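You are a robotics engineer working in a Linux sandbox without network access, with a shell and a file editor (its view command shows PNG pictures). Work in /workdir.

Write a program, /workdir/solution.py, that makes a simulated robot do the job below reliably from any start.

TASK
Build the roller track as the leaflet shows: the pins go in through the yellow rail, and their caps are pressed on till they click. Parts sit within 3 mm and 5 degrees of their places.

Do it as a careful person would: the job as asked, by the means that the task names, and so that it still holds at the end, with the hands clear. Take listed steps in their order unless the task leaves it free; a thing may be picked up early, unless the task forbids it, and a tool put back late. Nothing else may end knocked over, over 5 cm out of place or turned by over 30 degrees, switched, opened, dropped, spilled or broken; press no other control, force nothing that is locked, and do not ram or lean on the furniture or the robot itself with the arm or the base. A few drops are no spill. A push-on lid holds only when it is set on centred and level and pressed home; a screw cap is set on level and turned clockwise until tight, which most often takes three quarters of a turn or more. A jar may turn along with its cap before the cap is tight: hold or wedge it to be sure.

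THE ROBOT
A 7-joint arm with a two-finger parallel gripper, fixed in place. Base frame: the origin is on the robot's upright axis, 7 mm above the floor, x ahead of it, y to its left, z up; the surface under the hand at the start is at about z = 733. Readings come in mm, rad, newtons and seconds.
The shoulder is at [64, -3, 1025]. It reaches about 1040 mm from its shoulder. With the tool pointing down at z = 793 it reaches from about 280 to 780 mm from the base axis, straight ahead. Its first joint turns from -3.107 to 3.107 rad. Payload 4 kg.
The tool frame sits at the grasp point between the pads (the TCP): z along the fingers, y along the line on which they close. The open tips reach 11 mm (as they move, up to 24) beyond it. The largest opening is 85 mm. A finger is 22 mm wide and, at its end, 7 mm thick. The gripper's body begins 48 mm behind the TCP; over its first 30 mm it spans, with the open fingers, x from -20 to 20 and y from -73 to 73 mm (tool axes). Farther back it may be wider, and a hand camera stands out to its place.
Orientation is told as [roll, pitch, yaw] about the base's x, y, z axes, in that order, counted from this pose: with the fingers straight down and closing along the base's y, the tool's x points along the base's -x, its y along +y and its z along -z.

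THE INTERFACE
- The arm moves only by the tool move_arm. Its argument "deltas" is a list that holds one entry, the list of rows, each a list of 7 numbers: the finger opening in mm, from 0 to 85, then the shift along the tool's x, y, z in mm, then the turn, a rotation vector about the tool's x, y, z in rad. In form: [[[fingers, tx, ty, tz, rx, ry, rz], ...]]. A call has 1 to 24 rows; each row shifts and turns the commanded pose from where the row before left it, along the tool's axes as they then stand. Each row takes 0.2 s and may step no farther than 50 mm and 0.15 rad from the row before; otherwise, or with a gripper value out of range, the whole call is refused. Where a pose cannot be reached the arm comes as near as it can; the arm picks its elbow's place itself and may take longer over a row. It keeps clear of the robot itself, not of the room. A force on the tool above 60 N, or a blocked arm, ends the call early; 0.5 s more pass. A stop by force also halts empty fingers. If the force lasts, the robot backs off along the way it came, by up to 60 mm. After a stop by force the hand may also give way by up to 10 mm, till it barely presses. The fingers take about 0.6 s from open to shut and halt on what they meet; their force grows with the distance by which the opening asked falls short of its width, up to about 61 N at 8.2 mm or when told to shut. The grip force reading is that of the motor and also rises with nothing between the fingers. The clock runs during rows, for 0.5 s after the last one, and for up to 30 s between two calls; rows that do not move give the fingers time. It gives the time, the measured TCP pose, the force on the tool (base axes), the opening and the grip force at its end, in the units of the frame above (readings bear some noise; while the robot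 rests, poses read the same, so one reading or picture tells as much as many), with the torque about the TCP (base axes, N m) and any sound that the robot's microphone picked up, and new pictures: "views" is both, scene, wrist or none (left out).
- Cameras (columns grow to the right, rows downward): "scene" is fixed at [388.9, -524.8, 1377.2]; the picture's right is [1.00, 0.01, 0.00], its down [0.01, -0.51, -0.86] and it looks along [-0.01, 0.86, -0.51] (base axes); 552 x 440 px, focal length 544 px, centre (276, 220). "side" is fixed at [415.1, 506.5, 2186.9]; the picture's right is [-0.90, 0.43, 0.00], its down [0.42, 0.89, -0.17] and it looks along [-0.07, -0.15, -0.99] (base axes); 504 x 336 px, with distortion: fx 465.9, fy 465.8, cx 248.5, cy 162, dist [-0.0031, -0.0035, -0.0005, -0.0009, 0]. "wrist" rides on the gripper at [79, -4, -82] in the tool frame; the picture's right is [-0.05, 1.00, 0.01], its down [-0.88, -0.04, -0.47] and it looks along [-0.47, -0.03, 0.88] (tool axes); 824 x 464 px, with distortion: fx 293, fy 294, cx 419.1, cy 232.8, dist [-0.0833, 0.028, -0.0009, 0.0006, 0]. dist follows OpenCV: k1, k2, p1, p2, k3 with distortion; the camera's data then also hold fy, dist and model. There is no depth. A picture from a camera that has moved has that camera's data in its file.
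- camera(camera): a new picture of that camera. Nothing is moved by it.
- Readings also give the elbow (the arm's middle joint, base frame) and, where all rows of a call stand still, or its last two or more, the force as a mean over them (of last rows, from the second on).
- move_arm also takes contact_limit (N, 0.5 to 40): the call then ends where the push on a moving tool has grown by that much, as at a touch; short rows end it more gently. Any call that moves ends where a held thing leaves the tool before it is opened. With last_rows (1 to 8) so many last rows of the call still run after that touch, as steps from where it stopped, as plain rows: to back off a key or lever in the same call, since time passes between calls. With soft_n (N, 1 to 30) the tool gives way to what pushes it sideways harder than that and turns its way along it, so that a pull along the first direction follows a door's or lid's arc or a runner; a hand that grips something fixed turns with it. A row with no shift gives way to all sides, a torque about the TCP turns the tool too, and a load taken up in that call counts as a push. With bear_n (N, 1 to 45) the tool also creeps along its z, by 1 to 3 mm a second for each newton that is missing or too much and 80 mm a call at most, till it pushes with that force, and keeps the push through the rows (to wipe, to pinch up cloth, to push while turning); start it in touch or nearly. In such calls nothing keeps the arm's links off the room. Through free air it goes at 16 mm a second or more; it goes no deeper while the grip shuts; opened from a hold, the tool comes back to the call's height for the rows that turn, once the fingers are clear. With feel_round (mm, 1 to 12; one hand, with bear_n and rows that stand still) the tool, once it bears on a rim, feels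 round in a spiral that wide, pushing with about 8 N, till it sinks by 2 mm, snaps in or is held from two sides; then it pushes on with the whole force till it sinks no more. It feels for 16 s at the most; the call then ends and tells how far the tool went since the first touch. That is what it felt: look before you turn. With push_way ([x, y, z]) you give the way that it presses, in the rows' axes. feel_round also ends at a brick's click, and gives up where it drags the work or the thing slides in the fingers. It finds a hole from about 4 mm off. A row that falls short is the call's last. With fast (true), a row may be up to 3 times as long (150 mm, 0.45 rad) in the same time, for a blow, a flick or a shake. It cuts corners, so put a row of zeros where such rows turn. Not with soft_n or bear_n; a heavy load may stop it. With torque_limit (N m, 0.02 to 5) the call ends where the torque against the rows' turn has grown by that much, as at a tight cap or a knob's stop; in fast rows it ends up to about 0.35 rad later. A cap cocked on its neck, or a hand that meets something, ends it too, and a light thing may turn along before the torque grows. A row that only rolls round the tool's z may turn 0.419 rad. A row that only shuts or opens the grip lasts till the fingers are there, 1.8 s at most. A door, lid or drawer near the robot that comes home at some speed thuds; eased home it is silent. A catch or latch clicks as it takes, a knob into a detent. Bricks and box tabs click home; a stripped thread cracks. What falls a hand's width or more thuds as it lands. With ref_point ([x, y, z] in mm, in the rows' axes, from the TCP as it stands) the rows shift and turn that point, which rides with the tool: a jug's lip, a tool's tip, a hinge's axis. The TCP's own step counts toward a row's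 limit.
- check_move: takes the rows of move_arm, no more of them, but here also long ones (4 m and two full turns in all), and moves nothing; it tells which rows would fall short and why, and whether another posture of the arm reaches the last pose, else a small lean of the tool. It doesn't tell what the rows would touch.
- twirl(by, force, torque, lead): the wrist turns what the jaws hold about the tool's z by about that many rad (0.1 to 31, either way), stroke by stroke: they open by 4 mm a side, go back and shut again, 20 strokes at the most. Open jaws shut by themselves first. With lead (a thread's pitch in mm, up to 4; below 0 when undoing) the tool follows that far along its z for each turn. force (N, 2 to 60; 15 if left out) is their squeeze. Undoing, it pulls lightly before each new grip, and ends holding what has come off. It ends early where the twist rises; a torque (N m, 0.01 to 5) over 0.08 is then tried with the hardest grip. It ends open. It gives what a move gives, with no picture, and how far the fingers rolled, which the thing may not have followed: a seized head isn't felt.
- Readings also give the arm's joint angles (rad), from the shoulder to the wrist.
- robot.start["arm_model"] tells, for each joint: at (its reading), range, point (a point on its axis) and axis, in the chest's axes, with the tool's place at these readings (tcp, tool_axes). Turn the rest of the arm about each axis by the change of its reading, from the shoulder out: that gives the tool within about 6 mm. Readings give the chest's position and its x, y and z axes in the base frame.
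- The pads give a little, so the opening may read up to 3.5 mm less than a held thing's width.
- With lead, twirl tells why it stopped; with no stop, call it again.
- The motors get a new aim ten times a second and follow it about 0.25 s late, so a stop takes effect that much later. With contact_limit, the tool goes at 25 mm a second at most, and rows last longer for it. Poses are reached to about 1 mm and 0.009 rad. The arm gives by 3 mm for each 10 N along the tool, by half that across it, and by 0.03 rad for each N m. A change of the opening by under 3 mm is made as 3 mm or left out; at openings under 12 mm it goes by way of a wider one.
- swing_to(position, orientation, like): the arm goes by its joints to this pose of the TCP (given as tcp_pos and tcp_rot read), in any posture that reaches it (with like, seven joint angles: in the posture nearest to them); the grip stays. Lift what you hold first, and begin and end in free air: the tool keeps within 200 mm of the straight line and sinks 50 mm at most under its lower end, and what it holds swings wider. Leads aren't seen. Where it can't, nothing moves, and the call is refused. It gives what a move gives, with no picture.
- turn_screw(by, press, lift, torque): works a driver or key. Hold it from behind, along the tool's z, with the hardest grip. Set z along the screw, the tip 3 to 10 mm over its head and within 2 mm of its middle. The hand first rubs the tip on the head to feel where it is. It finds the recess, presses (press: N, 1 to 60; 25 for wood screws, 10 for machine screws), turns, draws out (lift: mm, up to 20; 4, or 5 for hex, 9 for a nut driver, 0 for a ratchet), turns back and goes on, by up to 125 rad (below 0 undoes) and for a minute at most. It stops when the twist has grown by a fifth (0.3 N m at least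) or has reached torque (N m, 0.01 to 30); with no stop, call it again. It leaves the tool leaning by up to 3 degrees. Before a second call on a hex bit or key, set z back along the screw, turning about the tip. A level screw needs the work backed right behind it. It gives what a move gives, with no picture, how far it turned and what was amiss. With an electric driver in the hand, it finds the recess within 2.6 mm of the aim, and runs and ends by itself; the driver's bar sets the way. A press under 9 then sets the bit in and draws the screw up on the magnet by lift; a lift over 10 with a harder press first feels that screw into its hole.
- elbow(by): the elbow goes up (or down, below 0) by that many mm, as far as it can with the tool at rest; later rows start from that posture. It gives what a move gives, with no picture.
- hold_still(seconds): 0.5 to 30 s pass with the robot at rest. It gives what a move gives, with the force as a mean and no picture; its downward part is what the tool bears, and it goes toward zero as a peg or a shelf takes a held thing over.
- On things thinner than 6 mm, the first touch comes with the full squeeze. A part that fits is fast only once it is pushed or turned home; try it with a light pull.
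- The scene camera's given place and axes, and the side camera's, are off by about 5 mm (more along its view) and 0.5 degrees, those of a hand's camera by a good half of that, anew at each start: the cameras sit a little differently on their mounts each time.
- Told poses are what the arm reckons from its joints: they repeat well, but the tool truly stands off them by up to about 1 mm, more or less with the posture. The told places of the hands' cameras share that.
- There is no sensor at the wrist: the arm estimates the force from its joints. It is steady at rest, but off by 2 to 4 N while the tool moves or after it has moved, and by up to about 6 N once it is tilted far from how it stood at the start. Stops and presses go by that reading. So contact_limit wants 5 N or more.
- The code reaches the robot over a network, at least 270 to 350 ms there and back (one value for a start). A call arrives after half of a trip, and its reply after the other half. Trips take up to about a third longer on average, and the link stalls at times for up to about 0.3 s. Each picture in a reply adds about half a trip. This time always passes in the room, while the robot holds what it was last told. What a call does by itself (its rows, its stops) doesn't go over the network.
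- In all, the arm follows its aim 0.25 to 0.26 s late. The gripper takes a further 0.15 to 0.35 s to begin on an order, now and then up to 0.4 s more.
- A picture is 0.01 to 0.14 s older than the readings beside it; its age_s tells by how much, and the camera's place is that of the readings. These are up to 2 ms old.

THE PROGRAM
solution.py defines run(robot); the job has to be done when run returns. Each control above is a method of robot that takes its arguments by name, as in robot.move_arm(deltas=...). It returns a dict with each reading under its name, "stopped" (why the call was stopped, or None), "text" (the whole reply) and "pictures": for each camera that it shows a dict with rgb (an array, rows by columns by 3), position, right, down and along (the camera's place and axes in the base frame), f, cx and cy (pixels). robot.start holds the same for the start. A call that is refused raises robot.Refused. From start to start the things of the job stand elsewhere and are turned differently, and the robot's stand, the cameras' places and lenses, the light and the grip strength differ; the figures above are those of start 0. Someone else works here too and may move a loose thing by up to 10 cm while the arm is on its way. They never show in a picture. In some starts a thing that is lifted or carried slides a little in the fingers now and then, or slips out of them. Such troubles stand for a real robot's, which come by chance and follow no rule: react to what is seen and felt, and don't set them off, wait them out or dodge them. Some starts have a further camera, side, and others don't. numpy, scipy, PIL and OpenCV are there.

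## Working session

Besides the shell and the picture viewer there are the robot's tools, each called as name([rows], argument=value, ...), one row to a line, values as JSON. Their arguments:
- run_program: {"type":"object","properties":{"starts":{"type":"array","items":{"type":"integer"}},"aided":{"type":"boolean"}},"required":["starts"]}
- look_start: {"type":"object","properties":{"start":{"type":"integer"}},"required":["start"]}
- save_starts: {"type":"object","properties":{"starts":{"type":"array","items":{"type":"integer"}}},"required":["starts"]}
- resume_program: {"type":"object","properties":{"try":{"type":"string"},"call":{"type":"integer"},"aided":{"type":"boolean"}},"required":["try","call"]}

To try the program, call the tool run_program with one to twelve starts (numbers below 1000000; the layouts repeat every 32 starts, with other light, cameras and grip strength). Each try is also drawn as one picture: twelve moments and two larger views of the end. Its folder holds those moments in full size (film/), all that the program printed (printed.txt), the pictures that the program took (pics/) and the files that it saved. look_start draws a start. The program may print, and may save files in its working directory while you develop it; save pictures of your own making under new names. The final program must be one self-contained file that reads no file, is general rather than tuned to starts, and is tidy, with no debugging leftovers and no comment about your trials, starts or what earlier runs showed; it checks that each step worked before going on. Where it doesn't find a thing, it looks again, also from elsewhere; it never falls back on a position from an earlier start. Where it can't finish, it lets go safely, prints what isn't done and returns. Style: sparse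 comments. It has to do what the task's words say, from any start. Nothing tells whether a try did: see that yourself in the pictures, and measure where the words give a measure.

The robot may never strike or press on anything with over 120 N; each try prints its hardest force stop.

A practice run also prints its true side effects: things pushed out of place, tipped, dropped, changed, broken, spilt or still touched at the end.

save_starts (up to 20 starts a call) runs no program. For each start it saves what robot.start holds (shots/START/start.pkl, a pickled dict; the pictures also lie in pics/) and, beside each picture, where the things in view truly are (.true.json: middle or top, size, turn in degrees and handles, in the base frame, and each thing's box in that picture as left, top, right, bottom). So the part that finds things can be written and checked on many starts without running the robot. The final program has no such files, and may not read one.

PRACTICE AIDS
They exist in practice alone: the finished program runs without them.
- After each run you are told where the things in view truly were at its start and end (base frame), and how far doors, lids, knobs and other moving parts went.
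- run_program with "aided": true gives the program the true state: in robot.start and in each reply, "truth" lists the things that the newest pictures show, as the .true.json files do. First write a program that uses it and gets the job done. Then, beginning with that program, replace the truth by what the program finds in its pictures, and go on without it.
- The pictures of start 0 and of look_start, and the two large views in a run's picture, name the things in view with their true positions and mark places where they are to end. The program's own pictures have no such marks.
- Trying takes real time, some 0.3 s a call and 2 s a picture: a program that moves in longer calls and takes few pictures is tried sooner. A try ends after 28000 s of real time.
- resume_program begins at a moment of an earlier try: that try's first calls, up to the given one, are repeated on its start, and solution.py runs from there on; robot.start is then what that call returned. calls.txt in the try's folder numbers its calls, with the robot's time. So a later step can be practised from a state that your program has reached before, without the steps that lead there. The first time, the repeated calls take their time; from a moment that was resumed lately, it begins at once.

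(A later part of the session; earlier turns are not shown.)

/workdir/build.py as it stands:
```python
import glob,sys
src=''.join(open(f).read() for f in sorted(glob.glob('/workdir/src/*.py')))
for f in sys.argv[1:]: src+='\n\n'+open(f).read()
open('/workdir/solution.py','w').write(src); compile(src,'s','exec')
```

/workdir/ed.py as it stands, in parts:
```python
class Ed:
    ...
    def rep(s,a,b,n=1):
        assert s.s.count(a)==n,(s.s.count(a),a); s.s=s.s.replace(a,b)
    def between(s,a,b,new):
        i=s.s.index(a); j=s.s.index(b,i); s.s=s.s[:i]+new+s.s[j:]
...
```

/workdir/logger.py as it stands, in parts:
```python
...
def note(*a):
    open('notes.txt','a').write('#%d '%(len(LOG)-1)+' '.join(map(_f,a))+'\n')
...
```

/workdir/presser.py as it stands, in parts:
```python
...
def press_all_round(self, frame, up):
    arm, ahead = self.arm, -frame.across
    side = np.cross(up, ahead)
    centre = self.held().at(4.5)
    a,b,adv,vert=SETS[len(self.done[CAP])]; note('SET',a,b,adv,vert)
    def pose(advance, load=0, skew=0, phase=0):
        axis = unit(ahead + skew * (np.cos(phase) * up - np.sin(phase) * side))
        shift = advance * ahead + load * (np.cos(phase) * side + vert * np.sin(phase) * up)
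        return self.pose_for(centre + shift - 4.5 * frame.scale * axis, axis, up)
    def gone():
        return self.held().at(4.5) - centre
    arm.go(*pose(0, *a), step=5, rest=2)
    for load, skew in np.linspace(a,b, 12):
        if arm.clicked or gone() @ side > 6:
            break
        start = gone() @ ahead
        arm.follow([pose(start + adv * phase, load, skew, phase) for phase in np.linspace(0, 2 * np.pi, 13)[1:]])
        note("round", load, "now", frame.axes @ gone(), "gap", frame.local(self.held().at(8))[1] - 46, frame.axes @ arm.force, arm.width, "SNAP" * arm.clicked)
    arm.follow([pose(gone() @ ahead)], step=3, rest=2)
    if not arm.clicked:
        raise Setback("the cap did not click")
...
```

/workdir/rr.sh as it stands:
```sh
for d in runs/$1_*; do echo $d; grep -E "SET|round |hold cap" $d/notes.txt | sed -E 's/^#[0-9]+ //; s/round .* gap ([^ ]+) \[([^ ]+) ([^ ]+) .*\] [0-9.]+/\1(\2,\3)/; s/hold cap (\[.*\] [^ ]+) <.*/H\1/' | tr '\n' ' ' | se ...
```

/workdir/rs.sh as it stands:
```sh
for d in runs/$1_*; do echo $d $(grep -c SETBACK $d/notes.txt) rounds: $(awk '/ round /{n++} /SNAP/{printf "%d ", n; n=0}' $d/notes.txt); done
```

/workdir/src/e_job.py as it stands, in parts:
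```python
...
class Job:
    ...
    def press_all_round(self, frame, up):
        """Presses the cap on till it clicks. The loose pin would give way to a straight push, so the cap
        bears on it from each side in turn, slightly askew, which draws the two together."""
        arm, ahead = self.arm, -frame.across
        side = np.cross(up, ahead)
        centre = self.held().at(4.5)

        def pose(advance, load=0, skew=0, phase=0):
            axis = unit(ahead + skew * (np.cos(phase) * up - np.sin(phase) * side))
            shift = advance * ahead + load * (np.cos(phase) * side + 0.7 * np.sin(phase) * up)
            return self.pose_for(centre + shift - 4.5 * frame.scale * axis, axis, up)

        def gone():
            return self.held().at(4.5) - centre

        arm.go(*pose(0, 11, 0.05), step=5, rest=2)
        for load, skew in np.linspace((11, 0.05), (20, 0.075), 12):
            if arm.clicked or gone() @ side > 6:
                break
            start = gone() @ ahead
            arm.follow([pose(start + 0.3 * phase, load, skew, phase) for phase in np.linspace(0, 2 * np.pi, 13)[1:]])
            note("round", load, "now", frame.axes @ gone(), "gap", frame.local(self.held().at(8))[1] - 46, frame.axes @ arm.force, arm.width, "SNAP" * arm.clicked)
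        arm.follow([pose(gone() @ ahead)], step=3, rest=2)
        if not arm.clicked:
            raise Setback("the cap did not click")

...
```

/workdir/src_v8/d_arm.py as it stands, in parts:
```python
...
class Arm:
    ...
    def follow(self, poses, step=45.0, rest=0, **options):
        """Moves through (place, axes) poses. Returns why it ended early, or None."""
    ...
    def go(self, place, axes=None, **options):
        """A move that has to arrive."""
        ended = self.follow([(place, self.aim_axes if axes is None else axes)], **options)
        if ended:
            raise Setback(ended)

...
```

```bash
cd /workdir && bash rr.sh 051
```

```text
runs/051_start1026

[-0.06 -0.27 -0.03] 0.28 SET (11 0.06) (20 0.07) 0.70 0.70 2.74(-19.5,-1.3)  0.50(-22.2,-1.5)  0.45(-23.8,-0.50)  0.19(-25.5,-0.17) SNAP 
[0.14 0.06 0.02] 0.10 SET (11 0.06) (20 0.07) 1.10 0.70 0.63(-17.9,0.07)  0.49(-18.7,4.3)  -0.17(-20.4,3.2) SNAP 
[0.32 0.30 0.09] 0.36 SET (11 0.06) (20 0.07) 0.70 1.00 4.33(-15.0,-1.1)  1.87(-19.5,-0.17)  0.55(-21.1,1.1) SNAP 
[0.02 0.62 0.18] 0.47 SET (11 0.06) (20 0.07) 0.30 1.00 5.65(-17.9,-2.2)  3.51(-21.2,-5.1)  2.79(-22.3,-2.7)  1.94(-24.0,-4.9) SNAP 
```

```bash
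cd /workdir && sed -i 's/SETS\[len(self.done\[CAP\])\]/SETS[(len(self.done[CAP])+int(self.frame.x[0]))%4]/; s/linspace(a,b, 12)/linspace(a,b,18)/' presser.py && echo "[((5,.06),(17,.06),.3,.7),((5,.06),(17,.06),1.1,.7),((5,.06),(17,.06),.3,1.0),((5,.085),(17,.085),1.1,1.0)]" > sets.txt; python3 build.py presser.py logger.py
```

```text
(no output)
```

run_program(starts=[1026,335,371,1022,1020,1028], aided=true)

```text
start 1026: the program ran to its end; ended at 898 s after 432 calls; force stops 0; side effects: none; picture: runs/052_start1026/film.png
truly, at the start (base frame, mm): roller middle [411.0, -454.0, 779.0], turned 103.0 degrees; axle pin middle [691.0, 114.0, 772.0], turned -95.0 degrees; roller middle [424.0, -512.0, 779.0], turned 103.0 degrees; axle pin middle [733.0, 89.0, 772.0], turned -89.0 degrees; roller middle [437.0, -569.0, 779.0], turned 103.0 degrees; axle pin middle [775.0, 64.0, 772.0], turned -109.0 degrees; roller middle [450.0, -626.0, 779.0], turned -77.0 degrees; axle pin middle [818.0, 39.0, 772.0], turned -101.0 degrees; axle cap middle [683.0, -139.0, 780.0], turned -45.0 degrees; axle cap middle [717.0, -176.0, 780.0], turned -45.0 degrees; axle cap middle [751.0, -213.0, 780.0], turned 71.0 degrees; axle cap middle [785.0, -250.0, 780.0], turned -49.0 degrees; roller board middle [430.0, -540.0, 759.0], turned -167.0 degrees
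truly, at the end (base frame, mm): roller middle [629.0, -274.0, 788.0], turned -44.0 degrees; axle pin middle [627.0, -277.0, 788.0], turned -44.0 degrees; roller middle [591.0, -238.0, 788.0], turned -44.0 degrees; axle pin middle [589.0, -240.0, 788.0], turned -44.0 degrees; roller middle [553.0, -201.0, 788.0], turned -44.0 degrees; axle pin middle [551.0, -203.0, 788.0], turned -44.0 degrees; roller middle [515.0, -165.0, 788.0], turned 136.0 degrees; axle pin middle [513.0, -167.0, 788.0], turned 136.0 degrees; axle cap middle [664.0, -238.0, 788.0], turned -44.0 degrees; axle cap middle [626.0, -201.0, 788.0], turned -44.0 degrees; axle cap middle [588.0, -165.0, 788.0], turned -44.0 degrees; axle cap middle [550.0, -128.0, 788.0], turned -44.0 degrees; cap board middle [735.0, -194.0, 760.0], turned -138.0 degrees; pin board middle [758.0, 84.0, 757.0], turned -121.0 degrees; leaflet middle [902.0, -370.0, 877.0], turned -130.0 degrees; roller board middle [430.0, -539.0, 759.0], turned -167.0 degrees
The track is built: four rollers, four pins, and four caps that clicked.
calls 433 pics 103 time 897.3 cpu 42

start 335: the program ran to its end; ended at 827 s after 409 calls; force stops 0; side effects: none; picture: runs/052_start335/film.png
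truly, at the start (base frame, mm): roller middle [647.0, 109.0, 775.0], turned 150.0 degrees; axle pin middle [174.0, 563.0, 768.0], turned -66.0 degrees; roller middle [679.0, 159.0, 775.0], turned 57.0 degrees; axle pin middle [220.0, 584.0, 768.0], turned -66.0 degrees; roller middle [711.0, 209.0, 775.0], turned -123.0 degrees; axle pin middle [265.0, 604.0, 768.0], turned -66.0 degrees; roller middle [743.0, 260.0, 775.0], turned 57.0 degrees; axle pin middle [311.0, 625.0, 768.0], turned -66.0 degrees; axle cap middle [205.0, 394.0, 773.0], turned 13.0 degrees; axle cap middle [255.0, 405.0, 773.0], turned 13.0 degrees; axle cap middle [305.0, 416.0, 773.0], turned -100.0 degrees; axle cap middle [355.0, 427.0, 773.0], turned 13.0 degrees; cap board middle [280.0, 411.0, 754.0], turned -77.0 degrees; pin board middle [239.0, 601.0, 752.0], turned -66.0 degrees
truly, at the end (base frame, mm): roller middle [507.0, 405.0, 783.0], turned 47.0 degrees; axle pin middle [509.0, 403.0, 784.0], turned 47.0 degrees; roller middle [470.0, 365.0, 783.0], turned 46.0 degrees; axle pin middle [472.0, 363.0, 784.0], turned 46.0 degrees; roller middle [433.0, 326.0, 783.0], turned 46.0 degrees; axle pin middle [435.0, 324.0, 784.0], turned 46.0 degrees; roller middle [396.0, 287.0, 783.0], turned 47.0 degrees; axle pin middle [399.0, 285.0, 784.0], turned 47.0 degrees; axle cap middle [470.0, 440.0, 784.0], turned -134.0 degrees; axle cap middle [433.0, 401.0, 784.0], turned -134.0 degrees; axle cap middle [396.0, 362.0, 784.0], turned 45.0 degrees; axle cap middle [359.0, 323.0, 784.0], turned 50.0 degrees; cap board middle [281.0, 411.0, 754.0], turned -78.0 degrees; leaflet middle [644.0, 590.0, 867.0], turned -62.0 degrees; pin board middle [240.0, 601.0, 752.0], turned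 -65.0 degrees; roller board middle [695.0, 184.0, 754.0], turned -33.0 degrees
The track is built: four rollers, four pins, and four caps that clicked.
calls 410 pics 103 time 826.4 cpu 27

start 371: the program ran to its end; ended at 838 s after 420 calls; force stops 0; side effects: none; picture: runs/052_start371/film.png
truly, at the start (base frame, mm): roller middle [711.0, 18.0, 769.0], turned -25.0 degrees; axle pin middle [261.0, 421.0, 762.0], turned 4.0 degrees; roller middle [739.0, 68.0, 769.0], turned -119.0 degrees; axle pin middle [308.0, 433.0, 762.0], turned 4.0 degrees; roller middle [767.0, 118.0, 769.0], turned -119.0 degrees; axle pin middle [355.0, 444.0, 762.0], turned 5.0 degrees; roller middle [795.0, 168.0, 769.0], turned -26.0 degrees; axle pin middle [401.0, 456.0, 762.0], turned 4.0 degrees; axle cap middle [436.0, 343.0, 769.0], turned 19.0 degrees; axle cap middle [482.0, 360.0, 769.0], turned 18.0 degrees; axle cap middle [528.0, 377.0, 769.0], turned 38.0 degrees; axle cap middle [574.0, 393.0, 769.0], turned 18.0 degrees; cap board middle [505.0, 368.0, 750.0], turned -70.0 degrees
truly, at the end (base frame, mm): roller middle [611.0, 209.0, 777.0], turned 41.0 degrees; axle pin middle [613.0, 207.0, 778.0], turned 41.0 degrees; roller middle [572.0, 176.0, 777.0], turned 41.0 degrees; axle pin middle [574.0, 173.0, 778.0], turned 41.0 degrees; roller middle [533.0, 141.0, 777.0], turned 41.0 degrees; axle pin middle [535.0, 139.0, 778.0], turned 41.0 degrees; roller middle [494.0, 107.0, 777.0], turned 41.0 degrees; axle pin middle [496.0, 105.0, 778.0], turned 41.0 degrees; axle cap middle [578.0, 247.0, 778.0], turned -139.0 degrees; axle cap middle [539.0, 213.0, 778.0], turned -140.0 degrees; axle cap middle [500.0, 179.0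, 778.0], turned 41.0 degrees; axle cap middle [461.0, 144.0, 778.0], turned -139.0 degrees; cap board middle [504.0, 368.0, 750.0], turned -70.0 degrees; roller board middle [753.0, 93.0, 749.0], turned -29.0 degrees; leaflet middle [847.0, 314.0, 860.0], turned -45.0 degrees; pin board middle [330.0, 446.0, 747.0], turned -76.0 degrees
The track is built: four rollers, four pins, and four caps that clicked.
calls 421 pics 103 time 838.1 cpu 39

start 1022: the program ran to its end; ended at 851 s after 427 calls; force stops 0; side effects: none; picture: runs/052_start1022/film.png
truly, at the start (base frame, mm): roller middle [158.0, 537.0, 777.0], turned 69.0 degrees; axle pin middle [648.0, 266.0, 771.0], turned -75.0 degrees; roller middle [178.0, 592.0, 777.0], turned 69.0 degrees; axle pin middle [688.0, 307.0, 770.0], turned -91.0 degrees; roller middle [199.0, 648.0, 777.0], turned 68.0 degrees; axle pin middle [736.0, 321.0, 770.0], turned -58.0 degrees; roller middle [220.0, 703.0, 777.0], turned 69.0 degrees; axle pin middle [784.0, 334.0, 770.0], turned -58.0 degrees; axle cap middle [296.0, 508.0, 775.0], turned -108.0 degrees; axle cap middle [308.0, 552.0, 775.0], turned -108.0 degrees; axle cap middle [319.0, 596.0, 776.0], turned 20.0 degrees; axle cap middle [331.0, 640.0, 775.0], turned -108.0 degrees; cap board middle [313.0, 574.0, 756.0], turned -15.0 degrees; roller board middle [189.0, 620.0, 757.0], turned -20.0 degrees
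truly, at the end (base frame, mm): roller middle [503.0, 512.0, 786.0], turned 51.0 degrees; axle pin middle [506.0, 510.0, 786.0], turned 51.0 degrees; roller middle [470.0, 471.0, 786.0], turned 51.0 degrees; axle pin middle [472.0, 469.0, 786.0], turned 51.0 degrees; roller middle [435.0, 430.0, 786.0], turned 51.0 degrees; axle pin middle [438.0, 428.0, 786.0], turned 51.0 degrees; roller middle [402.0, 388.0, 786.0], turned 51.0 degrees; axle pin middle [404.0, 386.0, 786.0], turned 51.0 degrees; axle cap middle [464.0, 545.0, 786.0], turned 51.0 degrees; axle cap middle [430.0, 503.0, 786.0], turned 51.0 degrees; axle cap middle [396.0, 462.0, 786.0], turned 51.0 degrees; axle cap middle [362.0, 421.0, 786.0], turned 51.0 degrees; cap board middle [314.0, 573.0, 756.0], turned -15.0 degrees; roller board middle [189.0, 621.0, 757.0], turned -20.0 degrees; pin board middle [709.0, 321.0, 755.0], turned -74.0 degrees; leaflet middle [591.0, 760.0, 869.0], turned -21.0 degrees
The track is built: four rollers, four pins, and four caps that clicked.
calls 428 pics 103 time 850.2 cpu 40

start 1020: the program ran to its end; ended at 861 s after 419 calls; force stops 0; side effects: none; picture: runs/052_start1020/film.png
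truly, at the start (base frame, mm): roller middle [206.0, 533.0, 770.0], turned 80.0 degrees; axle pin middle [682.0, 265.0, 763.0], turned -46.0 degrees; roller middle [216.0, 591.0, 770.0], turned 81.0 degrees; axle pin middle [717.0, 300.0, 763.0], turned -46.0 degrees; roller middle [226.0, 649.0, 770.0], turned 78.0 degrees; axle pin middle [753.0, 334.0, 763.0], turned -46.0 degrees; roller middle [236.0, 708.0, 770.0], turned 80.0 degrees; axle pin middle [788.0, 369.0, 763.0], turned -46.0 degrees; axle cap middle [292.0, 462.0, 770.0], turned 28.0 degrees; axle cap middle [330.0, 496.0, 770.0], turned 40.0 degrees; axle cap middle [368.0, 530.0, 770.0], turned 40.0 degrees; axle cap middle [406.0, 563.0, 770.0], turned 40.0 degrees; pin board middle [730.0, 323.0, 748.0], turned -46.0 degrees; cap board middle [348.0, 513.0, 750.0], turned -48.0 degrees
truly, at the end (base frame, mm): roller middle [550.0, 508.0, 779.0], turned 52.0 degrees; axle pin middle [553.0, 506.0, 779.0], turned 52.0 degrees; roller middle [517.0, 466.0, 779.0], turned 52.0 degrees; axle pin middle [520.0, 464.0, 779.0], turned 52.0 degrees; roller middle [484.0, 424.0, 779.0], turned 51.0 degrees; axle pin middle [486.0, 422.0, 779.0], turned 51.0 degrees; roller middle [451.0, 383.0, 779.0], turned 52.0 degrees; axle pin middle [453.0, 380.0, 779.0], turned 52.0 degrees; axle cap middle [510.0, 540.0, 779.0], turned 52.0 degrees; axle cap middle [477.0, 498.0, 779.0], turned -129.0 degrees; axle cap middle [444.0, 456.0, 779.0], turned 52.0 degrees; axle cap middle [411.0, 414.0, 779.0], turned -129.0 degrees; cap board middle [349.0, 514.0, 750.0], turned -48.0 degrees; pin board middle [729.0, 322.0, 748.0], turned -46.0 degrees; leaflet middle [571.0, 754.0, 862.0], turned -18.0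 degrees; roller board middle [221.0, 619.0, 749.0], turned -10.0 degrees
The track is built: four rollers, four pins, and four caps that clicked.
calls 420 pics 103 time 860.7 cpu 27

start 1028: the program ran to its end; ended at 797 s after 413 calls; force stops 0; side effects: none; picture: runs/052_start1028/film.png
truly, at the start (base frame, mm): roller middle [210.0, 417.0, 781.0], turned 50.0 degrees; axle pin middle [627.0, 161.0, 774.0], turned -62.0 degrees; roller middle [250.0, 460.0, 781.0], turned 50.0 degrees; axle pin middle [671.0, 184.0, 774.0], turned -62.0 degrees; roller middle [291.0, 503.0, 781.0], turned 50.0 degrees; axle pin middle [715.0, 207.0, 774.0], turned -62.0 degrees; roller middle [332.0, 545.0, 781.0], turned 50.0 degrees; axle pin middle [759.0, 230.0, 774.0], turned -62.0 degrees; axle cap middle [350.0, 336.0, 781.0], turned -113.0 degrees; axle cap middle [369.0, 378.0, 781.0], turned -113.0 degrees; axle cap middle [387.0, 419.0, 781.0], turned -113.0 degrees; axle cap middle [406.0, 461.0, 781.0], turned -113.0 degrees; roller board middle [271.0, 481.0, 761.0], turned -44.0 degrees; cap board middle [378.0, 398.0, 761.0], turned -24.0 degrees
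truly, at the end (base frame, mm): roller middle [551.0, 352.0, 790.0], turned 47.0 degrees; axle pin middle [553.0, 350.0, 790.0], turned 47.0 degrees; roller middle [514.0, 313.0, 790.0], turned 47.0 degrees; axle pin middle [516.0, 311.0, 790.0], turned 47.0 degrees; roller middle [478.0, 275.0, 790.0], turned 47.0 degrees; axle pin middle [480.0, 272.0, 790.0], turned 47.0 degrees; roller middle [441.0, 236.0, 790.0], turned 47.0 degrees; axle pin middle [443.0, 234.0, 790.0], turned 47.0 degrees; axle cap middle [513.0, 387.0, 790.0], turned 47.0 degrees; axle cap middle [477.0, 348.0, 790.0], turned 47.0 degrees; axle cap middle [440.0, 309.0, 790.0], turned 47.0 degrees; axle cap middle [403.0, 271.0, 790.0], turned 47.0 degrees; cap board middle [378.0, 399.0, 761.0], turned -24.0 degrees; pin board middle [690.0, 203.0, 759.0], turned -62.0 degrees; roller board middle [272.0, 482.0, 761.0], turned -44.0 degrees; leaflet middle [704.0, 564.0, 873.0], turned -42.0 degrees
The track is built: four rollers, four pins, and four caps that clicked.
calls 414 pics 103 time 796.3 cpu 37
```

```bash
cd /workdir && bash rr.sh 052 | sed -E 's/^\[[^]]*\] [^ ]+ SET \(5 ([0-9.]+)\) \([^)]*\)/\1/; s/(-?[0-9]\.[0-9])[0-9]\((-?[0-9]+)\.[0-9]+,[^)]*\) SNAP/\1 N\2 SNAP/g; s/(-?[0-9]\.[0-9])[0-9]\([^)]*\) /\1/g'
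```

```text
runs/052_start1020

0.06 0.30 0.70 1.8 0.4 0.4 0.3 0.5 0.4 0.4 0.4 0.3 0.0 N-24 SNAP 
0.06 1.10 0.70 0.1 -0.0 0.0 -0.1 -0.2 -0.2 -0.2 N-19 SNAP 
0.06 0.30 1.00 3.1 1.6 0.8 0.6 N-16 SNAP 
0.09 1.10 1.00 0.2 0.1 0.0 -0.4 N-13 SNAP 
runs/052_start1022

0.06 0.30 1.00 3.5 2.3 1.2 0.6 0.5 N-18 SNAP 
0.09 1.10 1.00 0.7 0.7 0.7 0.4 N-14 SNAP 
0.06 0.30 0.70 4.1 3.0 2.1 1.0 0.7 0.7 0.7 0.6 N-21 SNAP 
0.06 1.10 0.70 0.1 0.1 0.0 0.0 0.0 -0.3 N-13 SNAP 
runs/052_start1026

0.09 1.10 1.00 1.0 1.0 1.0 1.1 0.4 N-14 SNAP 
0.06 0.30 0.70 4.3 3.1 2.7 2.3 1.2 0.7 N-14 SNAP 
0.06 1.10 0.70 0.5 0.4 0.3 0.3 0.4 0.2 N-14 SNAP 
0.06 0.30 1.00 5.9 5.3 5.6 5.1 4.9 5.4 5.3 6.0 5.5 5.2 4.7 3.1 2.4 1.0 -0.0 N-26 SNAP 
runs/052_start1028

0.06 0.30 0.70 1.7 1.0 1.0 0.8 N-13 SNAP 
0.06 1.10 0.70 -0.2 -0.2 -0.3 -0.8 N-10 SNAP 
0.06 0.30 1.00 1.4 1.4 1.3 1.3 0.7 N-12 SNAP 
0.09 1.10 1.00 0.7 0.4 0.0 N-10 SNAP 
runs/052_start335

0.06 0.30 1.00 2.8 1.4 0.9 N-13 SNAP 
0.09 1.10 1.00 0.8 -0.6 N-10 SNAP 
0.06 0.30 0.70 2.9 1.5 0.8 N-11 SNAP 
0.06 1.10 0.70 0.7 N-7 SNAP 
runs/052_start371

0.06 0.30 0.70 2.6 0.7 N-11 SNAP 
0.06 1.10 0.70 -0.2 -0.2 -0.2 -0.2 -0.3 -0.3 -0.3 N-16 SNAP 
0.06 0.30 1.00 0.7 0.7 0.7 0.6 N-12 SNAP 
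0.09 1.10 1.00 -0.1 -0.2 -0.2 N-11 SNAP 
```

```bash
cd /workdir && python3 - <<'EOF'
from ed import Ed
with Ed('e_job.py') as e:
    e.rep('shift = advance * ahead + load * (np.cos(phase) * side + 0.7 * np.sin(phase) * up)','shift = advance * ahead + load * np.cos(phase) * side + min(load, 14) * np.sin(phase) * up')
    e.between('        arm.go(*pose(0, 11, 0.05)','            note("round"','''        arm.go(*pose(0, 6.5, 0.085), step=5, rest=2)
        for load, skew in np.linspace((6.5, 0.085), (19, 0.07), 17):
            if arm.clicked or gone() @ side > 0.7 * load:
                break
            start = gone() @ ahead
            arm.follow([pose(start + 7 * share, load, skew, 2 * np.pi * share) for share in np.linspace(0, 1, 13)[1:]])
''')
EOF
grep -h "round " runs/052*/notes.txt | sed -E 's/.*now \[([^ ]+) .*/\1/' | sort -n | sed -n '1p;$p'; python3 build.py logger.py; rm -r src_v8; cp -r src src_v8
```

```text
-0.00
0.93
```

run_program(starts=[1030,1031,1032,1033,1034,1035,1036,1037,1038,1039,1040,1041])

```text
start 1030: the program ran to its end; ended at 804 s after 404 calls; force stops 0; side effects: none; picture: runs/053_start1030/film.png
truly, at the start (base frame, mm): roller middle [188.0, 351.0, 770.0], turned 94.0 degrees; axle pin middle [615.0, -162.0, 763.0], turned -75.0 degrees; roller middle [242.0, 376.0, 770.0], turned 26.0 degrees; axle pin middle [660.0, -141.0, 763.0], turned -56.0 degrees; roller middle [296.0, 401.0, 770.0], turned -161.0 degrees; axle pin middle [705.0, -121.0, 763.0], turned -75.0 degrees; roller middle [349.0, 427.0, 770.0], turned -155.0 degrees; axle pin middle [751.0, -100.0, 763.0], turned -56.0 degrees; axle cap middle [346.0, 228.0, 767.0], turned -129.0 degrees; axle cap middle [376.0, 267.0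, 767.0], turned -127.0 degrees; axle cap middle [406.0, 306.0, 767.0], turned -129.0 degrees; axle cap middle [436.0, 344.0, 767.0], turned -129.0 degrees; cap board middle [391.0, 286.0, 749.0], turned -38.0 degrees; leaflet middle [736.0, 358.0, 877.0], turned -47.0 degrees
truly, at the end (base frame, mm): roller middle [598.0, 205.0, 778.0], turned 39.0 degrees; axle pin middle [600.0, 203.0, 779.0], turned 39.0 degrees; roller middle [556.0, 171.0, 778.0], turned 39.0 degrees; axle pin middle [558.0, 169.0, 779.0], turned 39.0 degrees; roller middle [515.0, 138.0, 778.0], turned 39.0 degrees; axle pin middle [516.0, 135.0, 779.0], turned 39.0 degrees; roller middle [473.0, 104.0, 779.0], turned 39.0 degrees; axle pin middle [475.0, 102.0, 779.0], turned 39.0 degrees; axle cap middle [565.0, 245.0, 779.0], turned 39.0 degrees; axle cap middle [524.0, 212.0, 779.0], turned 39.0 degrees; axle cap middle [482.0, 178.0, 779.0], turned -141.0 degrees; axle cap middle [440.0, 144.0, 779.0], turned -141.0 degrees; cap board middle [390.0, 285.0, 749.0], turned -38.0 degrees; leaflet middle [736.0, 358.0, 877.0], turned -47.0 degrees; roller board middle [270.0, 389.0, 749.0], turned -65.0 degrees; pin board middle [680.0, -124.0, 747.0], turned -65.0 degrees
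The track is built: four rollers, four pins, and four caps that clicked.
calls 405 pics 103 time 803.2 cpu 33

start 1031: the program ran to its end; ended at 786 s after 403 calls; force stops 0; side effects: none; picture: runs/053_start1031/film.png
truly, at the start (base frame, mm): roller middle [254.0, 576.0, 779.0], turned 36.0 degrees; axle pin middle [620.0, 99.0, 772.0], turned -126.0 degrees; roller middle [300.0, 611.0, 779.0], turned 27.0 degrees; axle pin middle [657.0, 131.0, 772.0], turned -126.0 degrees; roller middle [347.0, 647.0, 779.0], turned 36.0 degrees; axle pin middle [693.0, 163.0, 772.0], turned -126.0 degrees; roller middle [393.0, 682.0, 779.0], turned 36.0 degrees; axle pin middle [730.0, 196.0, 772.0], turned -126.0 degrees; axle cap middle [356.0, 392.0, 779.0], turned 14.0 degrees; axle cap middle [399.0, 416.0, 779.0], turned 82.0 degrees; axle cap middle [443.0, 440.0, 779.0], turned 82.0 degrees; axle cap middle [487.0, 464.0, 779.0], turned 82.0 degrees
truly, at the end (base frame, mm): roller middle [599.0, 410.0, 787.0], turned 52.0 degrees; axle pin middle [601.0, 408.0, 788.0], turned 52.0 degrees; roller middle [565.0, 369.0, 787.0], turned 51.0 degrees; axle pin middle [568.0, 367.0, 788.0], turned -129.0 degrees; roller middle [532.0, 328.0, 787.0], turned 52.0 degrees; axle pin middle [535.0, 326.0, 788.0], turned 52.0 degrees; roller middle [500.0, 286.0, 787.0], turned 51.0 degrees; axle pin middle [502.0, 284.0, 788.0], turned 51.0 degrees; axle cap middle [559.0, 442.0, 788.0], turned 53.0 degrees; axle cap middle [526.0, 400.0, 788.0], turned -129.0 degrees; axle cap middle [493.0, 359.0, 788.0], turned 52.0 degrees; axle cap middle [460.0, 318.0, 788.0], turned -129.0 degrees; cap board middle [422.0, 428.0, 759.0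], turned -61.0 degrees; pin board middle [669.0, 153.0, 756.0], turned -49.0 degrees; leaflet middle [839.0, 495.0, 871.0], turned -33.0 degrees; roller board middle [323.0, 628.0, 758.0], turned -53.0 degrees
The track is built: four rollers, four pins, and four caps that clicked.
calls 404 pics 103 time 786.0 cpu 33

start 1032: the program ran to its end; ended at 802 s after 410 calls; force stops 0; side effects: none; picture: runs/053_start1032/film.png
truly, at the start (base frame, mm): roller middle [288.0, 452.0, 767.0], turned 62.0 degrees; axle pin middle [763.0, 26.0, 760.0], turned -76.0 degrees; roller middle [318.0, 506.0, 767.0], turned -118.0 degrees; axle pin middle [774.0, 76.0, 760.0], turned -12.0 degrees; roller middle [347.0, 560.0, 767.0], turned 67.0 degrees; axle pin middle [785.0, 127.0, 760.0], turned -12.0 degrees; roller middle [376.0, 615.0, 767.0], turned -119.0 degrees; axle pin middle [796.0, 178.0, 760.0], turned -14.0 degrees; axle cap middle [404.0, 334.0, 764.0], turned -56.0 degrees; axle cap middle [425.0, 381.0, 764.0], turned -22.0 degrees; axle cap middle [445.0, 428.0, 764.0], turned -115.0 degrees; axle cap middle [466.0, 476.0, 764.0], turned -115.0 degrees; pin board middle [772.0, 103.0, 744.0], turned -12.0 degrees
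truly, at the end (base frame, mm): roller middle [637.0, 366.0, 776.0], turned 48.0 degrees; axle pin middle [640.0, 364.0, 777.0], turned 48.0 degrees; roller middle [600.0, 325.0, 776.0], turned 48.0 degrees; axle pin middle [602.0, 322.0, 777.0], turned 48.0 degrees; roller middle [562.0, 283.0, 776.0], turned 48.0 degrees; axle pin middle [564.0, 281.0, 777.0], turned 48.0 degrees; roller middle [524.0, 242.0, 776.0], turned 48.0 degrees; axle pin middle [527.0, 239.0, 777.0], turned 48.0 degrees; axle cap middle [598.0, 402.0, 777.0], turned -132.0 degrees; axle cap middle [560.0, 360.0, 777.0], turned -132.0 degrees; axle cap middle [522.0, 319.0, 777.0], turned 48.0 degrees; axle cap middle [485.0, 278.0, 777.0], turned 48.0 degrees; cap board middle [435.0, 405.0, 745.0], turned -23.0 degrees; pin board middle [771.0, 103.0, 744.0], turned -13.0 degrees; leaflet middle [788.0, 531.0, 855.0], turned -29.0 degrees; roller board middle [332.0, 532.0, 746.0], turned -28.0 degrees
The track is built: four rollers, four pins, and four caps that clicked.
calls 411 pics 103 time 801.5 cpu 33

start 1033: the program ran to its end; ended at 804 s after 409 calls; force stops 0; side effects: none; picture: runs/053_start1033/film.png
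truly, at the start (base frame, mm): roller middle [729.0, 63.0, 775.0], turned -146.0 degrees; axle pin middle [389.0, 453.0, 768.0], turned -54.0 degrees; roller middle [778.0, 97.0, 775.0], turned 41.0 degrees; axle pin middle [432.0, 478.0, 768.0], turned -64.0 degrees; roller middle [827.0, 130.0, 775.0], turned -146.0 degrees; axle pin middle [474.0, 504.0, 768.0], turned -54.0 degrees; roller middle [877.0, 163.0, 775.0], turned 36.0 degrees; axle pin middle [517.0, 529.0, 768.0], turned -64.0 degrees; axle cap middle [489.0, 320.0, 772.0], turned -26.0 degrees; axle cap middle [529.0, 353.0, 772.0], turned -16.0 degrees; axle cap middle [569.0, 386.0, 772.0], turned -86.0 degrees; axle cap middle [609.0, 419.0, 772.0], turned -76.0 degrees; cap board middle [549.0, 370.0, 753.0], turned -51.0 degrees; pin board middle [449.0, 498.0, 752.0], turned -59.0 degrees
truly, at the end (base frame, mm): roller middle [676.0, 281.0, 783.0], turned 40.0 degrees; axle pin middle [678.0, 279.0, 784.0], turned 40.0 degrees; roller middle [636.0, 245.0, 783.0], turned 40.0 degrees; axle pin middle [638.0, 243.0, 784.0], turned 41.0 degrees; roller middle [595.0, 211.0, 783.0], turned 40.0 degrees; axle pin middle [597.0, 208.0, 784.0], turned 40.0 degrees; roller middle [554.0, 175.0, 783.0], turned 40.0 degrees; axle pin middle [556.0, 173.0, 784.0], turned 40.0 degrees; axle cap middle [643.0, 320.0, 784.0], turned -140.0 degrees; axle cap middle [602.0, 285.0, 784.0], turned -142.0 degrees; axle cap middle [561.0, 250.0, 784.0], turned -140.0 degrees; axle cap middle [520.0, 215.0, 784.0], turned -140.0 degrees; cap board middle [549.0, 370.0, 753.0], turned -51.0 degrees; roller board middle [803.0, 113.0, 754.0], turned -56.0 degrees; pin board middle [449.0, 498.0, 752.0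], turned -59.0 degrees; leaflet middle [916.0, 437.0, 876.0], turned -51.0 degrees
The track is built: four rollers, four pins, and four caps that clicked.
calls 410 pics 103 time 803.5 cpu 38

start 1034: the program ran to its end; ended at 806 s after 409 calls; force stops 0; side effects: none; picture: runs/053_start1034/film.png
truly, at the start (base frame, mm): roller middle [691.0, 57.0, 779.0], turned -147.0 degrees; axle pin middle [238.0, 492.0, 773.0], turned 96.0 degrees; roller middle [643.0, 25.0, 779.0], turned 33.0 degrees; axle pin middle [193.0, 476.0, 773.0], turned 109.0 degrees; roller middle [595.0, -7.0, 779.0], turned -145.0 degrees; axle pin middle [147.0, 461.0, 773.0], turned 109.0 degrees; roller middle [547.0, -38.0, 779.0], turned 33.0 degrees; axle pin middle [98.0, 460.0, 773.0], turned -159.0 degrees; axle cap middle [298.0, 387.0, 777.0], turned -122.0 degrees; axle cap middle [322.0, 427.0, 777.0], turned -122.0 degrees; axle cap middle [347.0, 466.0, 777.0], turned -122.0 degrees; axle cap middle [372.0, 506.0, 777.0], turned -122.0 degrees; cap board middle [335.0, 447.0, 759.0], turned -32.0 degrees; roller board middle [619.0, 9.0, 759.0], turned 124.0 degrees; leaflet middle [785.0, 368.0, 881.0], turned -46.0 degrees
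truly, at the end (base frame, mm): roller middle [385.0, 188.0, 787.0], turned 41.0 degrees; axle pin middle [387.0, 185.0, 788.0], turned 41.0 degrees; roller middle [424.0, 222.0, 787.0], turned 41.0 degrees; axle pin middle [426.0, 219.0, 788.0], turned 41.0 degrees; roller middle [463.0, 256.0, 787.0], turned 41.0 degrees; axle pin middle [465.0, 253.0, 788.0], turned 41.0 degrees; roller middle [502.0, 290.0, 787.0], turned 41.0 degrees; axle pin middle [504.0, 287.0, 788.0], turned 41.0 degrees; axle cap middle [470.0, 327.0, 788.0], turned 41.0 degrees; axle cap middle [431.0, 293.0, 788.0], turned 41.0 degrees; axle cap middle [391.0, 260.0, 788.0], turned 41.0 degrees; axle cap middle [352.0, 225.0, 788.0], turned -139.0 degrees; cap board middle [334.0, 446.0, 759.0], turned -32.0 degrees; roller board middle [617.0, 9.0, 759.0], turned 123.0 degrees; pin board middle [172.0, 461.0, 757.0], turned 109.0 degrees; leaflet middle [785.0, 368.0, 881.0], turned -46.0 degrees
The track is built: four rollers, four pins, and four caps that clicked.
calls 410 pics 103 time 806.0 cpu 31

start 1035: the program ran to its end; ended at 782 s after 407 calls; force stops 0; side effects: none; picture: runs/053_start1035/film.png
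truly, at the start (base frame, mm): roller middle [205.0, 508.0, 767.0], turned -114.0 degrees; axle pin middle [582.0, 109.0, 761.0], turned -30.0 degrees; roller middle [231.0, 559.0, 767.0], turned -117.0 degrees; axle pin middle [606.0, 151.0, 761.0], turned -27.0 degrees; roller middle [257.0, 610.0, 767.0], turned -118.0 degrees; axle pin middle [630.0, 193.0, 761.0], turned -32.0 degrees; roller middle [284.0, 660.0, 767.0], turned 59.0 degrees; axle pin middle [654.0, 234.0, 761.0], turned -30.0 degrees; axle cap middle [410.0, 418.0, 767.0], turned 77.0 degrees; axle cap middle [414.0, 467.0, 767.0], turned -94.0 degrees; axle cap middle [418.0, 517.0, 767.0], turned -94.0 degrees; axle cap middle [423.0, 566.0, 767.0], turned -94.0 degrees; roller board middle [244.0, 584.0, 747.0], turned -27.0 degrees
truly, at the end (base frame, mm): roller middle [519.0, 376.0, 776.0], turned 47.0 degrees; axle pin middle [521.0, 375.0, 776.0], turned 47.0 degrees; roller middle [484.0, 339.0, 776.0], turned -133.0 degrees; axle pin middle [486.0, 337.0, 776.0], turned 47.0 degrees; roller middle [449.0, 301.0, 776.0], turned 47.0 degrees; axle pin middle [451.0, 299.0, 776.0], turned 47.0 degrees; roller middle [413.0, 263.0, 776.0], turned 47.0 degrees; axle pin middle [415.0, 261.0, 776.0], turned 47.0 degrees; axle cap middle [483.0, 410.0, 776.0], turned -133.0 degrees; axle cap middle [448.0, 373.0, 776.0], turned 47.0 degrees; axle cap middle [412.0, 335.0, 776.0], turned -133.0 degrees; axle cap middle [377.0, 297.0, 776.0], turned 47.0 degrees; cap board middle [415.0, 492.0, 748.0], turned -5.0 degrees; pin board middle [612.0, 176.0, 745.0], turned -30.0 degrees; roller board middle [244.0, 584.0, 747.0], turned -27.0 degrees; leaflet middle [630.0, 633.0, 874.0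], turned -49.0 degrees
The track is built: four rollers, four pins, and four caps that clicked.
calls 408 pics 103 time 781.3 cpu 37

start 1036: the program ran to its end; ended at 839 s after 399 calls; force stops 0; side effects: none; picture: runs/053_start1036/film.png
truly, at the start (base frame, mm): roller middle [540.0, 110.0, 770.0], turned -136.0 degrees; axle pin middle [171.0, 475.0, 764.0], turned -85.0 degrees; roller middle [584.0, 150.0, 770.0], turned -137.0 degrees; axle pin middle [204.0, 513.0, 764.0], turned -52.0 degrees; roller middle [628.0, 190.0, 770.0], turned -135.0 degrees; axle pin middle [250.0, 541.0, 764.0], turned -161.0 degrees; roller middle [672.0, 231.0, 770.0], turned -136.0 degrees; axle pin middle [270.0, 587.0, 764.0], turned 2.0 degrees; axle cap middle [300.0, 297.0, 770.0], turned -149.0 degrees; axle cap middle [325.0, 335.0, 770.0], turned -125.0 degrees; axle cap middle [350.0, 373.0, 770.0], turned -125.0 degrees; axle cap middle [375.0, 411.0, 770.0], turned 4.0 degrees; roller board middle [606.0, 170.0, 750.0], turned -47.0 degrees; cap board middle [337.0, 354.0, 750.0], turned -33.0 degrees
truly, at the end (base frame, mm): roller middle [507.0, 347.0, 779.0], turned 40.0 degrees; axle pin middle [509.0, 344.0, 780.0], turned 40.0 degrees; roller middle [466.0, 312.0, 779.0], turned 40.0 degrees; axle pin middle [468.0, 309.0, 780.0], turned 40.0 degrees; roller middle [424.0, 277.0, 779.0], turned 40.0 degrees; axle pin middle [427.0, 275.0, 780.0], turned 40.0 degrees; roller middle [384.0, 243.0, 779.0], turned 40.0 degrees; axle pin middle [386.0, 240.0, 780.0], turned 40.0 degrees; axle cap middle [474.0, 386.0, 780.0], turned 40.0 degrees; axle cap middle [433.0, 351.0, 780.0], turned -140.0 degrees;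 axle cap middle [392.0, 317.0, 780.0], turned 40.0 degrees; axle cap middle [350.0, 282.0, 780.0], turned -140.0 degrees; cap board middle [338.0, 354.0, 750.0], turned -33.0 degrees; roller board middle [606.0, 171.0, 750.0], turned -47.0 degrees; pin board middle [215.0, 537.0, 748.0], turned -42.0 degrees; leaflet middle [737.0, 476.0, 879.0], turned -59.0 degrees
The track is built: four rollers, four pins, and four caps that clicked.
calls 400 pics 103 time 838.6 cpu 59

start 1037: the program ran to its end; ended at 835 s after 409 calls; force stops 0; side effects: none; picture: runs/053_start1037/film.png
truly, at the start (base frame, mm): roller middle [216.0, 523.0, 771.0], turned 132.0 degrees; axle pin middle [722.0, 128.0, 763.0], turned -27.0 degrees; roller middle [262.0, 564.0, 771.0], turned -143.0 degrees; axle pin middle [747.0, 173.0, 763.0], turned -27.0 degrees; roller middle [307.0, 605.0, 771.0], turned -133.0 degrees; axle pin middle [772.0, 218.0, 763.0], turned -31.0 degrees; roller middle [353.0, 646.0, 771.0], turned -48.0 degrees; axle pin middle [797.0, 264.0, 763.0], turned -31.0 degrees; axle cap middle [379.0, 420.0, 770.0], turned -108.0 degrees; axle cap middle [392.0, 466.0, 770.0], turned -106.0 degrees; axle cap middle [405.0, 513.0, 770.0], turned -107.0 degrees; axle cap middle [419.0, 559.0, 770.0], turned -105.0 degrees; pin board middle [752.0, 200.0, 747.0], turned -29.0 degrees
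truly, at the end (base frame, mm): roller middle [561.0, 459.0, 779.0], turned 44.0 degrees; axle pin middle [563.0, 456.0, 780.0], turned 44.0 degrees; roller middle [521.0, 420.0, 779.0], turned 44.0 degrees; axle pin middle [523.0, 418.0, 780.0], turned 44.0 degrees; roller middle [441.0, 343.0, 779.0], turned 44.0 degrees; axle pin middle [483.0, 379.0, 780.0], turned 44.0 degrees; roller middle [481.0, 382.0, 779.0], turned 44.0 degrees; axle pin middle [443.0, 341.0, 780.0], turned 44.0 degrees; axle cap middle [524.0, 497.0, 780.0], turned 44.0 degrees; axle cap middle [484.0, 459.0, 780.0], turned 44.0 degrees; axle cap middle [444.0, 420.0, 780.0], turned 44.0 degrees; axle cap middle [404.0, 381.0, 780.0], turned 44.0 degrees; cap board middle [397.0, 489.0, 749.0], turned -16.0 degrees; leaflet middle [684.0, 606.0, 873.0], turned -58.0 degrees; roller board middle [284.0, 584.0, 749.0], turned -48.0 degrees; pin board middle [752.0, 199.0, 747.0], turned -29.0 degrees
The track is built: four rollers, four pins, and four caps that clicked.
calls 410 pics 106 time 834.6 cpu 34

start 1038: the program ran to its end; ended at 819 s after 409 calls; force stops 0; side effects: none; picture: runs/053_start1038/film.png
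truly, at the start (base frame, mm): roller middle [679.0, 156.0, 768.0], turned -23.0 degrees; axle pin middle [259.0, 508.0, 761.0], turned -137.0 degrees; roller middle [704.0, 210.0, 768.0], turned -115.0 degrees; axle pin middle [303.0, 530.0, 761.0], turned -138.0 degrees; roller middle [729.0, 264.0, 768.0], turned 65.0 degrees; axle pin middle [358.0, 532.0, 761.0], turned -32.0 degrees; roller middle [754.0, 317.0, 768.0], turned -115.0 degrees; axle pin middle [392.0, 576.0, 761.0], turned 10.0 degrees; axle cap middle [402.0, 437.0, 767.0], turned 128.0 degrees; axle cap middle [442.0, 468.0, 767.0], turned 129.0 degrees; axle cap middle [482.0, 499.0, 767.0], turned 153.0 degrees; axle cap middle [522.0, 531.0, 767.0], turned 127.0 degrees; cap board middle [462.0, 484.0, 747.0], turned -52.0 degrees; pin board middle [322.0, 549.0, 745.0], turned -63.0 degrees; roller board middle [716.0, 237.0, 747.0], turned -25.0 degrees
truly, at the end (base frame, mm): roller middle [616.0, 374.0, 776.0], turned 43.0 degrees; axle pin middle [618.0, 371.0, 777.0], turned 43.0 degrees; roller middle [576.0, 337.0, 776.0], turned 42.0 degrees; axle pin middle [578.0, 335.0, 777.0], turned 42.0 degrees; roller middle [537.0, 301.0, 776.0], turned 43.0 degrees; axle pin middle [539.0, 299.0, 777.0], turned 43.0 degrees; roller middle [498.0, 265.0, 776.0], turned 43.0 degrees; axle pin middle [500.0, 263.0, 777.0], turned 43.0 degrees; axle cap middle [581.0, 411.0, 777.0], turned -138.0 degrees; axle cap middle [542.0, 375.0, 777.0], turned 43.0 degrees; axle cap middle [502.0, 339.0, 777.0], turned 43.0 degrees; axle cap middle [463.0, 303.0, 777.0], turned -137.0 degrees; cap board middle [462.0, 483.0, 747.0], turned -52.0 degrees; roller board middle [717.0, 238.0,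 747.0], turned -25.0 degrees; pin board middle [321.0, 548.0, 745.0], turned -63.0 degrees; leaflet middle [748.0, 615.0, 868.0], turned -38.0 degrees
The track is built: four rollers, four pins, and four caps that clicked.
calls 410 pics 103 time 818.4 cpu 45

start 1039: the program ran to its end; ended at 829 s after 427 calls; force stops 0; side effects: none; picture: runs/053_start1039/film.png
truly, at the start (base frame, mm): roller middle [647.0, 109.0, 775.0], turned 150.0 degrees; axle pin middle [149.0, 570.0, 760.0], turned 114.0 degrees; roller middle [679.0, 159.0, 775.0], turned 57.0 degrees; axle pin middle [220.0, 584.0, 768.0], turned -68.0 degrees; roller middle [711.0, 209.0, 775.0], turned -123.0 degrees; axle pin middle [265.0, 604.0, 768.0], turned -68.0 degrees; roller middle [743.0, 259.0, 775.0], turned 57.0 degrees; axle pin middle [311.0, 625.0, 768.0], turned -68.0 degrees; axle cap middle [205.0, 394.0, 773.0], turned 13.0 degrees; axle cap middle [255.0, 405.0, 773.0], turned 13.0 degrees; axle cap middle [305.0, 416.0, 773.0], turned -100.0 degrees; axle cap middle [355.0, 427.0, 773.0], turned 13.0 degrees; roller board middle [695.0, 184.0, 754.0], turned -33.0 degrees
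truly, at the end (base frame, mm): roller middle [507.0, 405.0, 783.0], turned 47.0 degrees; axle pin middle [509.0, 402.0, 784.0], turned 47.0 degrees; roller middle [470.0, 365.0, 783.0], turned 47.0 degrees; axle pin middle [473.0, 363.0, 784.0], turned 47.0 degrees; roller middle [433.0, 326.0, 783.0], turned 47.0 degrees; axle pin middle [436.0, 324.0, 784.0], turned 47.0 degrees; roller middle [396.0, 287.0, 783.0], turned 47.0 degrees; axle pin middle [399.0, 285.0, 784.0], turned 47.0 degrees; axle cap middle [470.0, 440.0, 784.0], turned -134.0 degrees; axle cap middle [433.0, 401.0, 784.0], turned 47.0 degrees; axle cap middle [396.0, 362.0, 784.0], turned 47.0 degrees; axle cap middle [359.0, 323.0, 784.0], turned 47.0 degrees; cap board middle [280.0, 411.0, 754.0], turned -77.0 degrees; leaflet middle [644.0, 590.0, 867.0], turned -62.0 degrees; pin board middle [239.0, 601.0, 752.0], turned -66.0 degrees; roller board middle [695.0, 184.0, 754.0], turned -33.0 degrees
The track is built: four rollers, four pins, and four caps that clicked.
calls 428 pics 108 time 828.6 cpu 34

start 1040: the program ran to its end; ended at 850 s after 399 calls; force stops 0; side effects: none; picture: runs/053_start1040/film.png
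truly, at the start (base frame, mm): roller middle [795.0, 272.0, 765.0], turned -107.0 degrees; axle pin middle [318.0, 634.0, 758.0], turned 86.0 degrees; roller middle [776.0, 216.0, 765.0], turned -105.0 degrees; axle pin middle [283.0, 598.0, 758.0], turned 86.0 degrees; roller middle [756.0, 160.0, 765.0], turned -105.0 degrees; axle pin middle [248.0, 563.0, 758.0], turned 175.0 degrees; roller middle [737.0, 104.0, 765.0], turned -97.0 degrees; axle pin middle [214.0, 528.0, 758.0], turned 175.0 degrees; axle cap middle [264.0, 351.0, 766.0], turned 44.0 degrees; axle cap middle [296.0, 384.0, 766.0], turned 44.0 degrees; axle cap middle [327.0, 417.0, 766.0], turned 44.0 degrees; axle cap middle [359.0, 449.0, 766.0], turned -63.0 degrees; cap board middle [311.0, 400.0, 745.0], turned -44.0 degrees; roller board middle [766.0, 188.0, 744.0], turned 161.0 degrees
truly, at the end (base frame, mm): roller middle [416.0, 288.0, 773.0], turned 44.0 degrees; axle pin middle [419.0, 286.0, 774.0], turned -136.0 degrees; roller middle [455.0, 325.0, 773.0], turned 44.0 degrees; axle pin middle [457.0, 323.0, 774.0], turned -136.0 degrees; roller middle [494.0, 362.0, 773.0], turned 44.0 degrees; axle pin middle [496.0, 360.0, 774.0], turned 44.0 degrees; roller middle [533.0, 399.0, 773.0], turned 44.0 degrees; axle pin middle [535.0, 396.0, 774.0], turned 44.0 degrees; axle cap middle [497.0, 436.0, 774.0], turned 44.0 degrees; axle cap middle [458.0, 399.0, 774.0], turned -136.0 degrees; axle cap middle [420.0, 362.0, 774.0], turned -136.0 degrees; axle cap middle [381.0, 325.0, 774.0], turned -136.0 degrees; cap board middle [311.0, 400.0, 745.0], turned -44.0 degrees; pin board middle [271.0, 575.0, 742.0], turned 135.0 degrees; leaflet middle [672.0, 633.0, 861.0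], turned -49.0 degrees; roller board middle [766.0, 189.0, 744.0], turned 161.0 degrees
The track is built: four rollers, four pins, and four caps that clicked.
calls 400 pics 103 time 849.7 cpu 50

start 1041: the program ran to its end; ended at 806 s after 411 calls; force stops 0; side effects: none; picture: runs/053_start1041/film.png
truly, at the start (base frame, mm): roller middle [629.0, 80.0, 782.0], turned -123.0 degrees; axle pin middle [232.0, 358.0, 775.0], turned -28.0 degrees; roller middle [662.0, 131.0, 782.0], turned 57.0 degrees; axle pin middle [266.0, 395.0, 775.0], turned -42.0 degrees; roller middle [695.0, 181.0, 782.0], turned 57.0 degrees; axle pin middle [300.0, 432.0, 775.0], turned -42.0 degrees; roller middle [728.0, 231.0, 782.0], turned 57.0 degrees; axle pin middle [334.0, 470.0, 775.0], turned -57.0 degrees; axle cap middle [370.0, 333.0, 781.0], turned 29.0 degrees; axle cap middle [412.0, 356.0, 781.0], turned 29.0 degrees; axle cap middle [453.0, 379.0, 781.0], turned 29.0 degrees; axle cap middle [495.0, 402.0, 781.0], turned 30.0 degrees; cap board middle [432.0, 368.0, 761.0], turned -61.0 degrees; pin board middle [277.0, 419.0, 759.0], turned -42.0 degrees
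truly, at the end (base frame, mm): roller middle [570.0, 293.0, 790.0], turned -137.0 degrees; axle pin middle [573.0, 291.0, 791.0], turned -137.0 degrees; roller middle [531.0, 256.0, 790.0], turned 43.0 degrees; axle pin middle [533.0, 253.0, 791.0], turned 43.0 degrees; roller middle [492.0, 218.0, 790.0], turned 43.0 degrees; axle pin middle [494.0, 216.0, 791.0], turned 43.0 degrees; roller middle [452.0, 181.0, 790.0], turned 43.0 degrees; axle pin middle [454.0, 178.0, 791.0], turned 43.0 degrees; axle cap middle [535.0, 331.0, 791.0], turned 44.0 degrees; axle cap middle [495.0, 294.0, 791.0], turned 43.0 degrees; axle cap middle [456.0, 256.0, 791.0], turned -137.0 degrees; axle cap middle [416.0, 218.0, 791.0], turned 44.0 degrees; cap board middle [433.0, 368.0, 761.0], turned -61.0 degrees; roller board middle [679.0, 156.0, 760.0], turned -33.0 degrees; pin board middle [277.0, 419.0, 759.0], turned -42.0 degrees; leaflet middle [713.0, 501.0, 880.0], turned -40.0 degrees
The track is built: four rollers, four pins, and four caps that clicked.
calls 412 pics 103 time 806.1 cpu 50
```

```bash
cd /workdir && bash rs.sh 053
```

```text
runs/053_start1030 0 rounds: 2 1 3 3
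runs/053_start1031 0 rounds: 2 2 2 2
runs/053_start1032 0 rounds: 2 2 2 2
runs/053_start1033 0 rounds: 3 3 1 2
runs/053_start1034 0 rounds: 2 2 3 2
runs/053_start1035 0 rounds: 3 2 4 3
runs/053_start1036 0 rounds: 2 2 2 2
runs/053_start1037 0 rounds: 4 3 4 3
runs/053_start1038 0 rounds: 1 2 2 1
runs/053_start1039 0 rounds: 3 2 4 3
runs/053_start1040 0 rounds: 2 2 2 2
runs/053_start1041 0 rounds: 3 3 2 4
```

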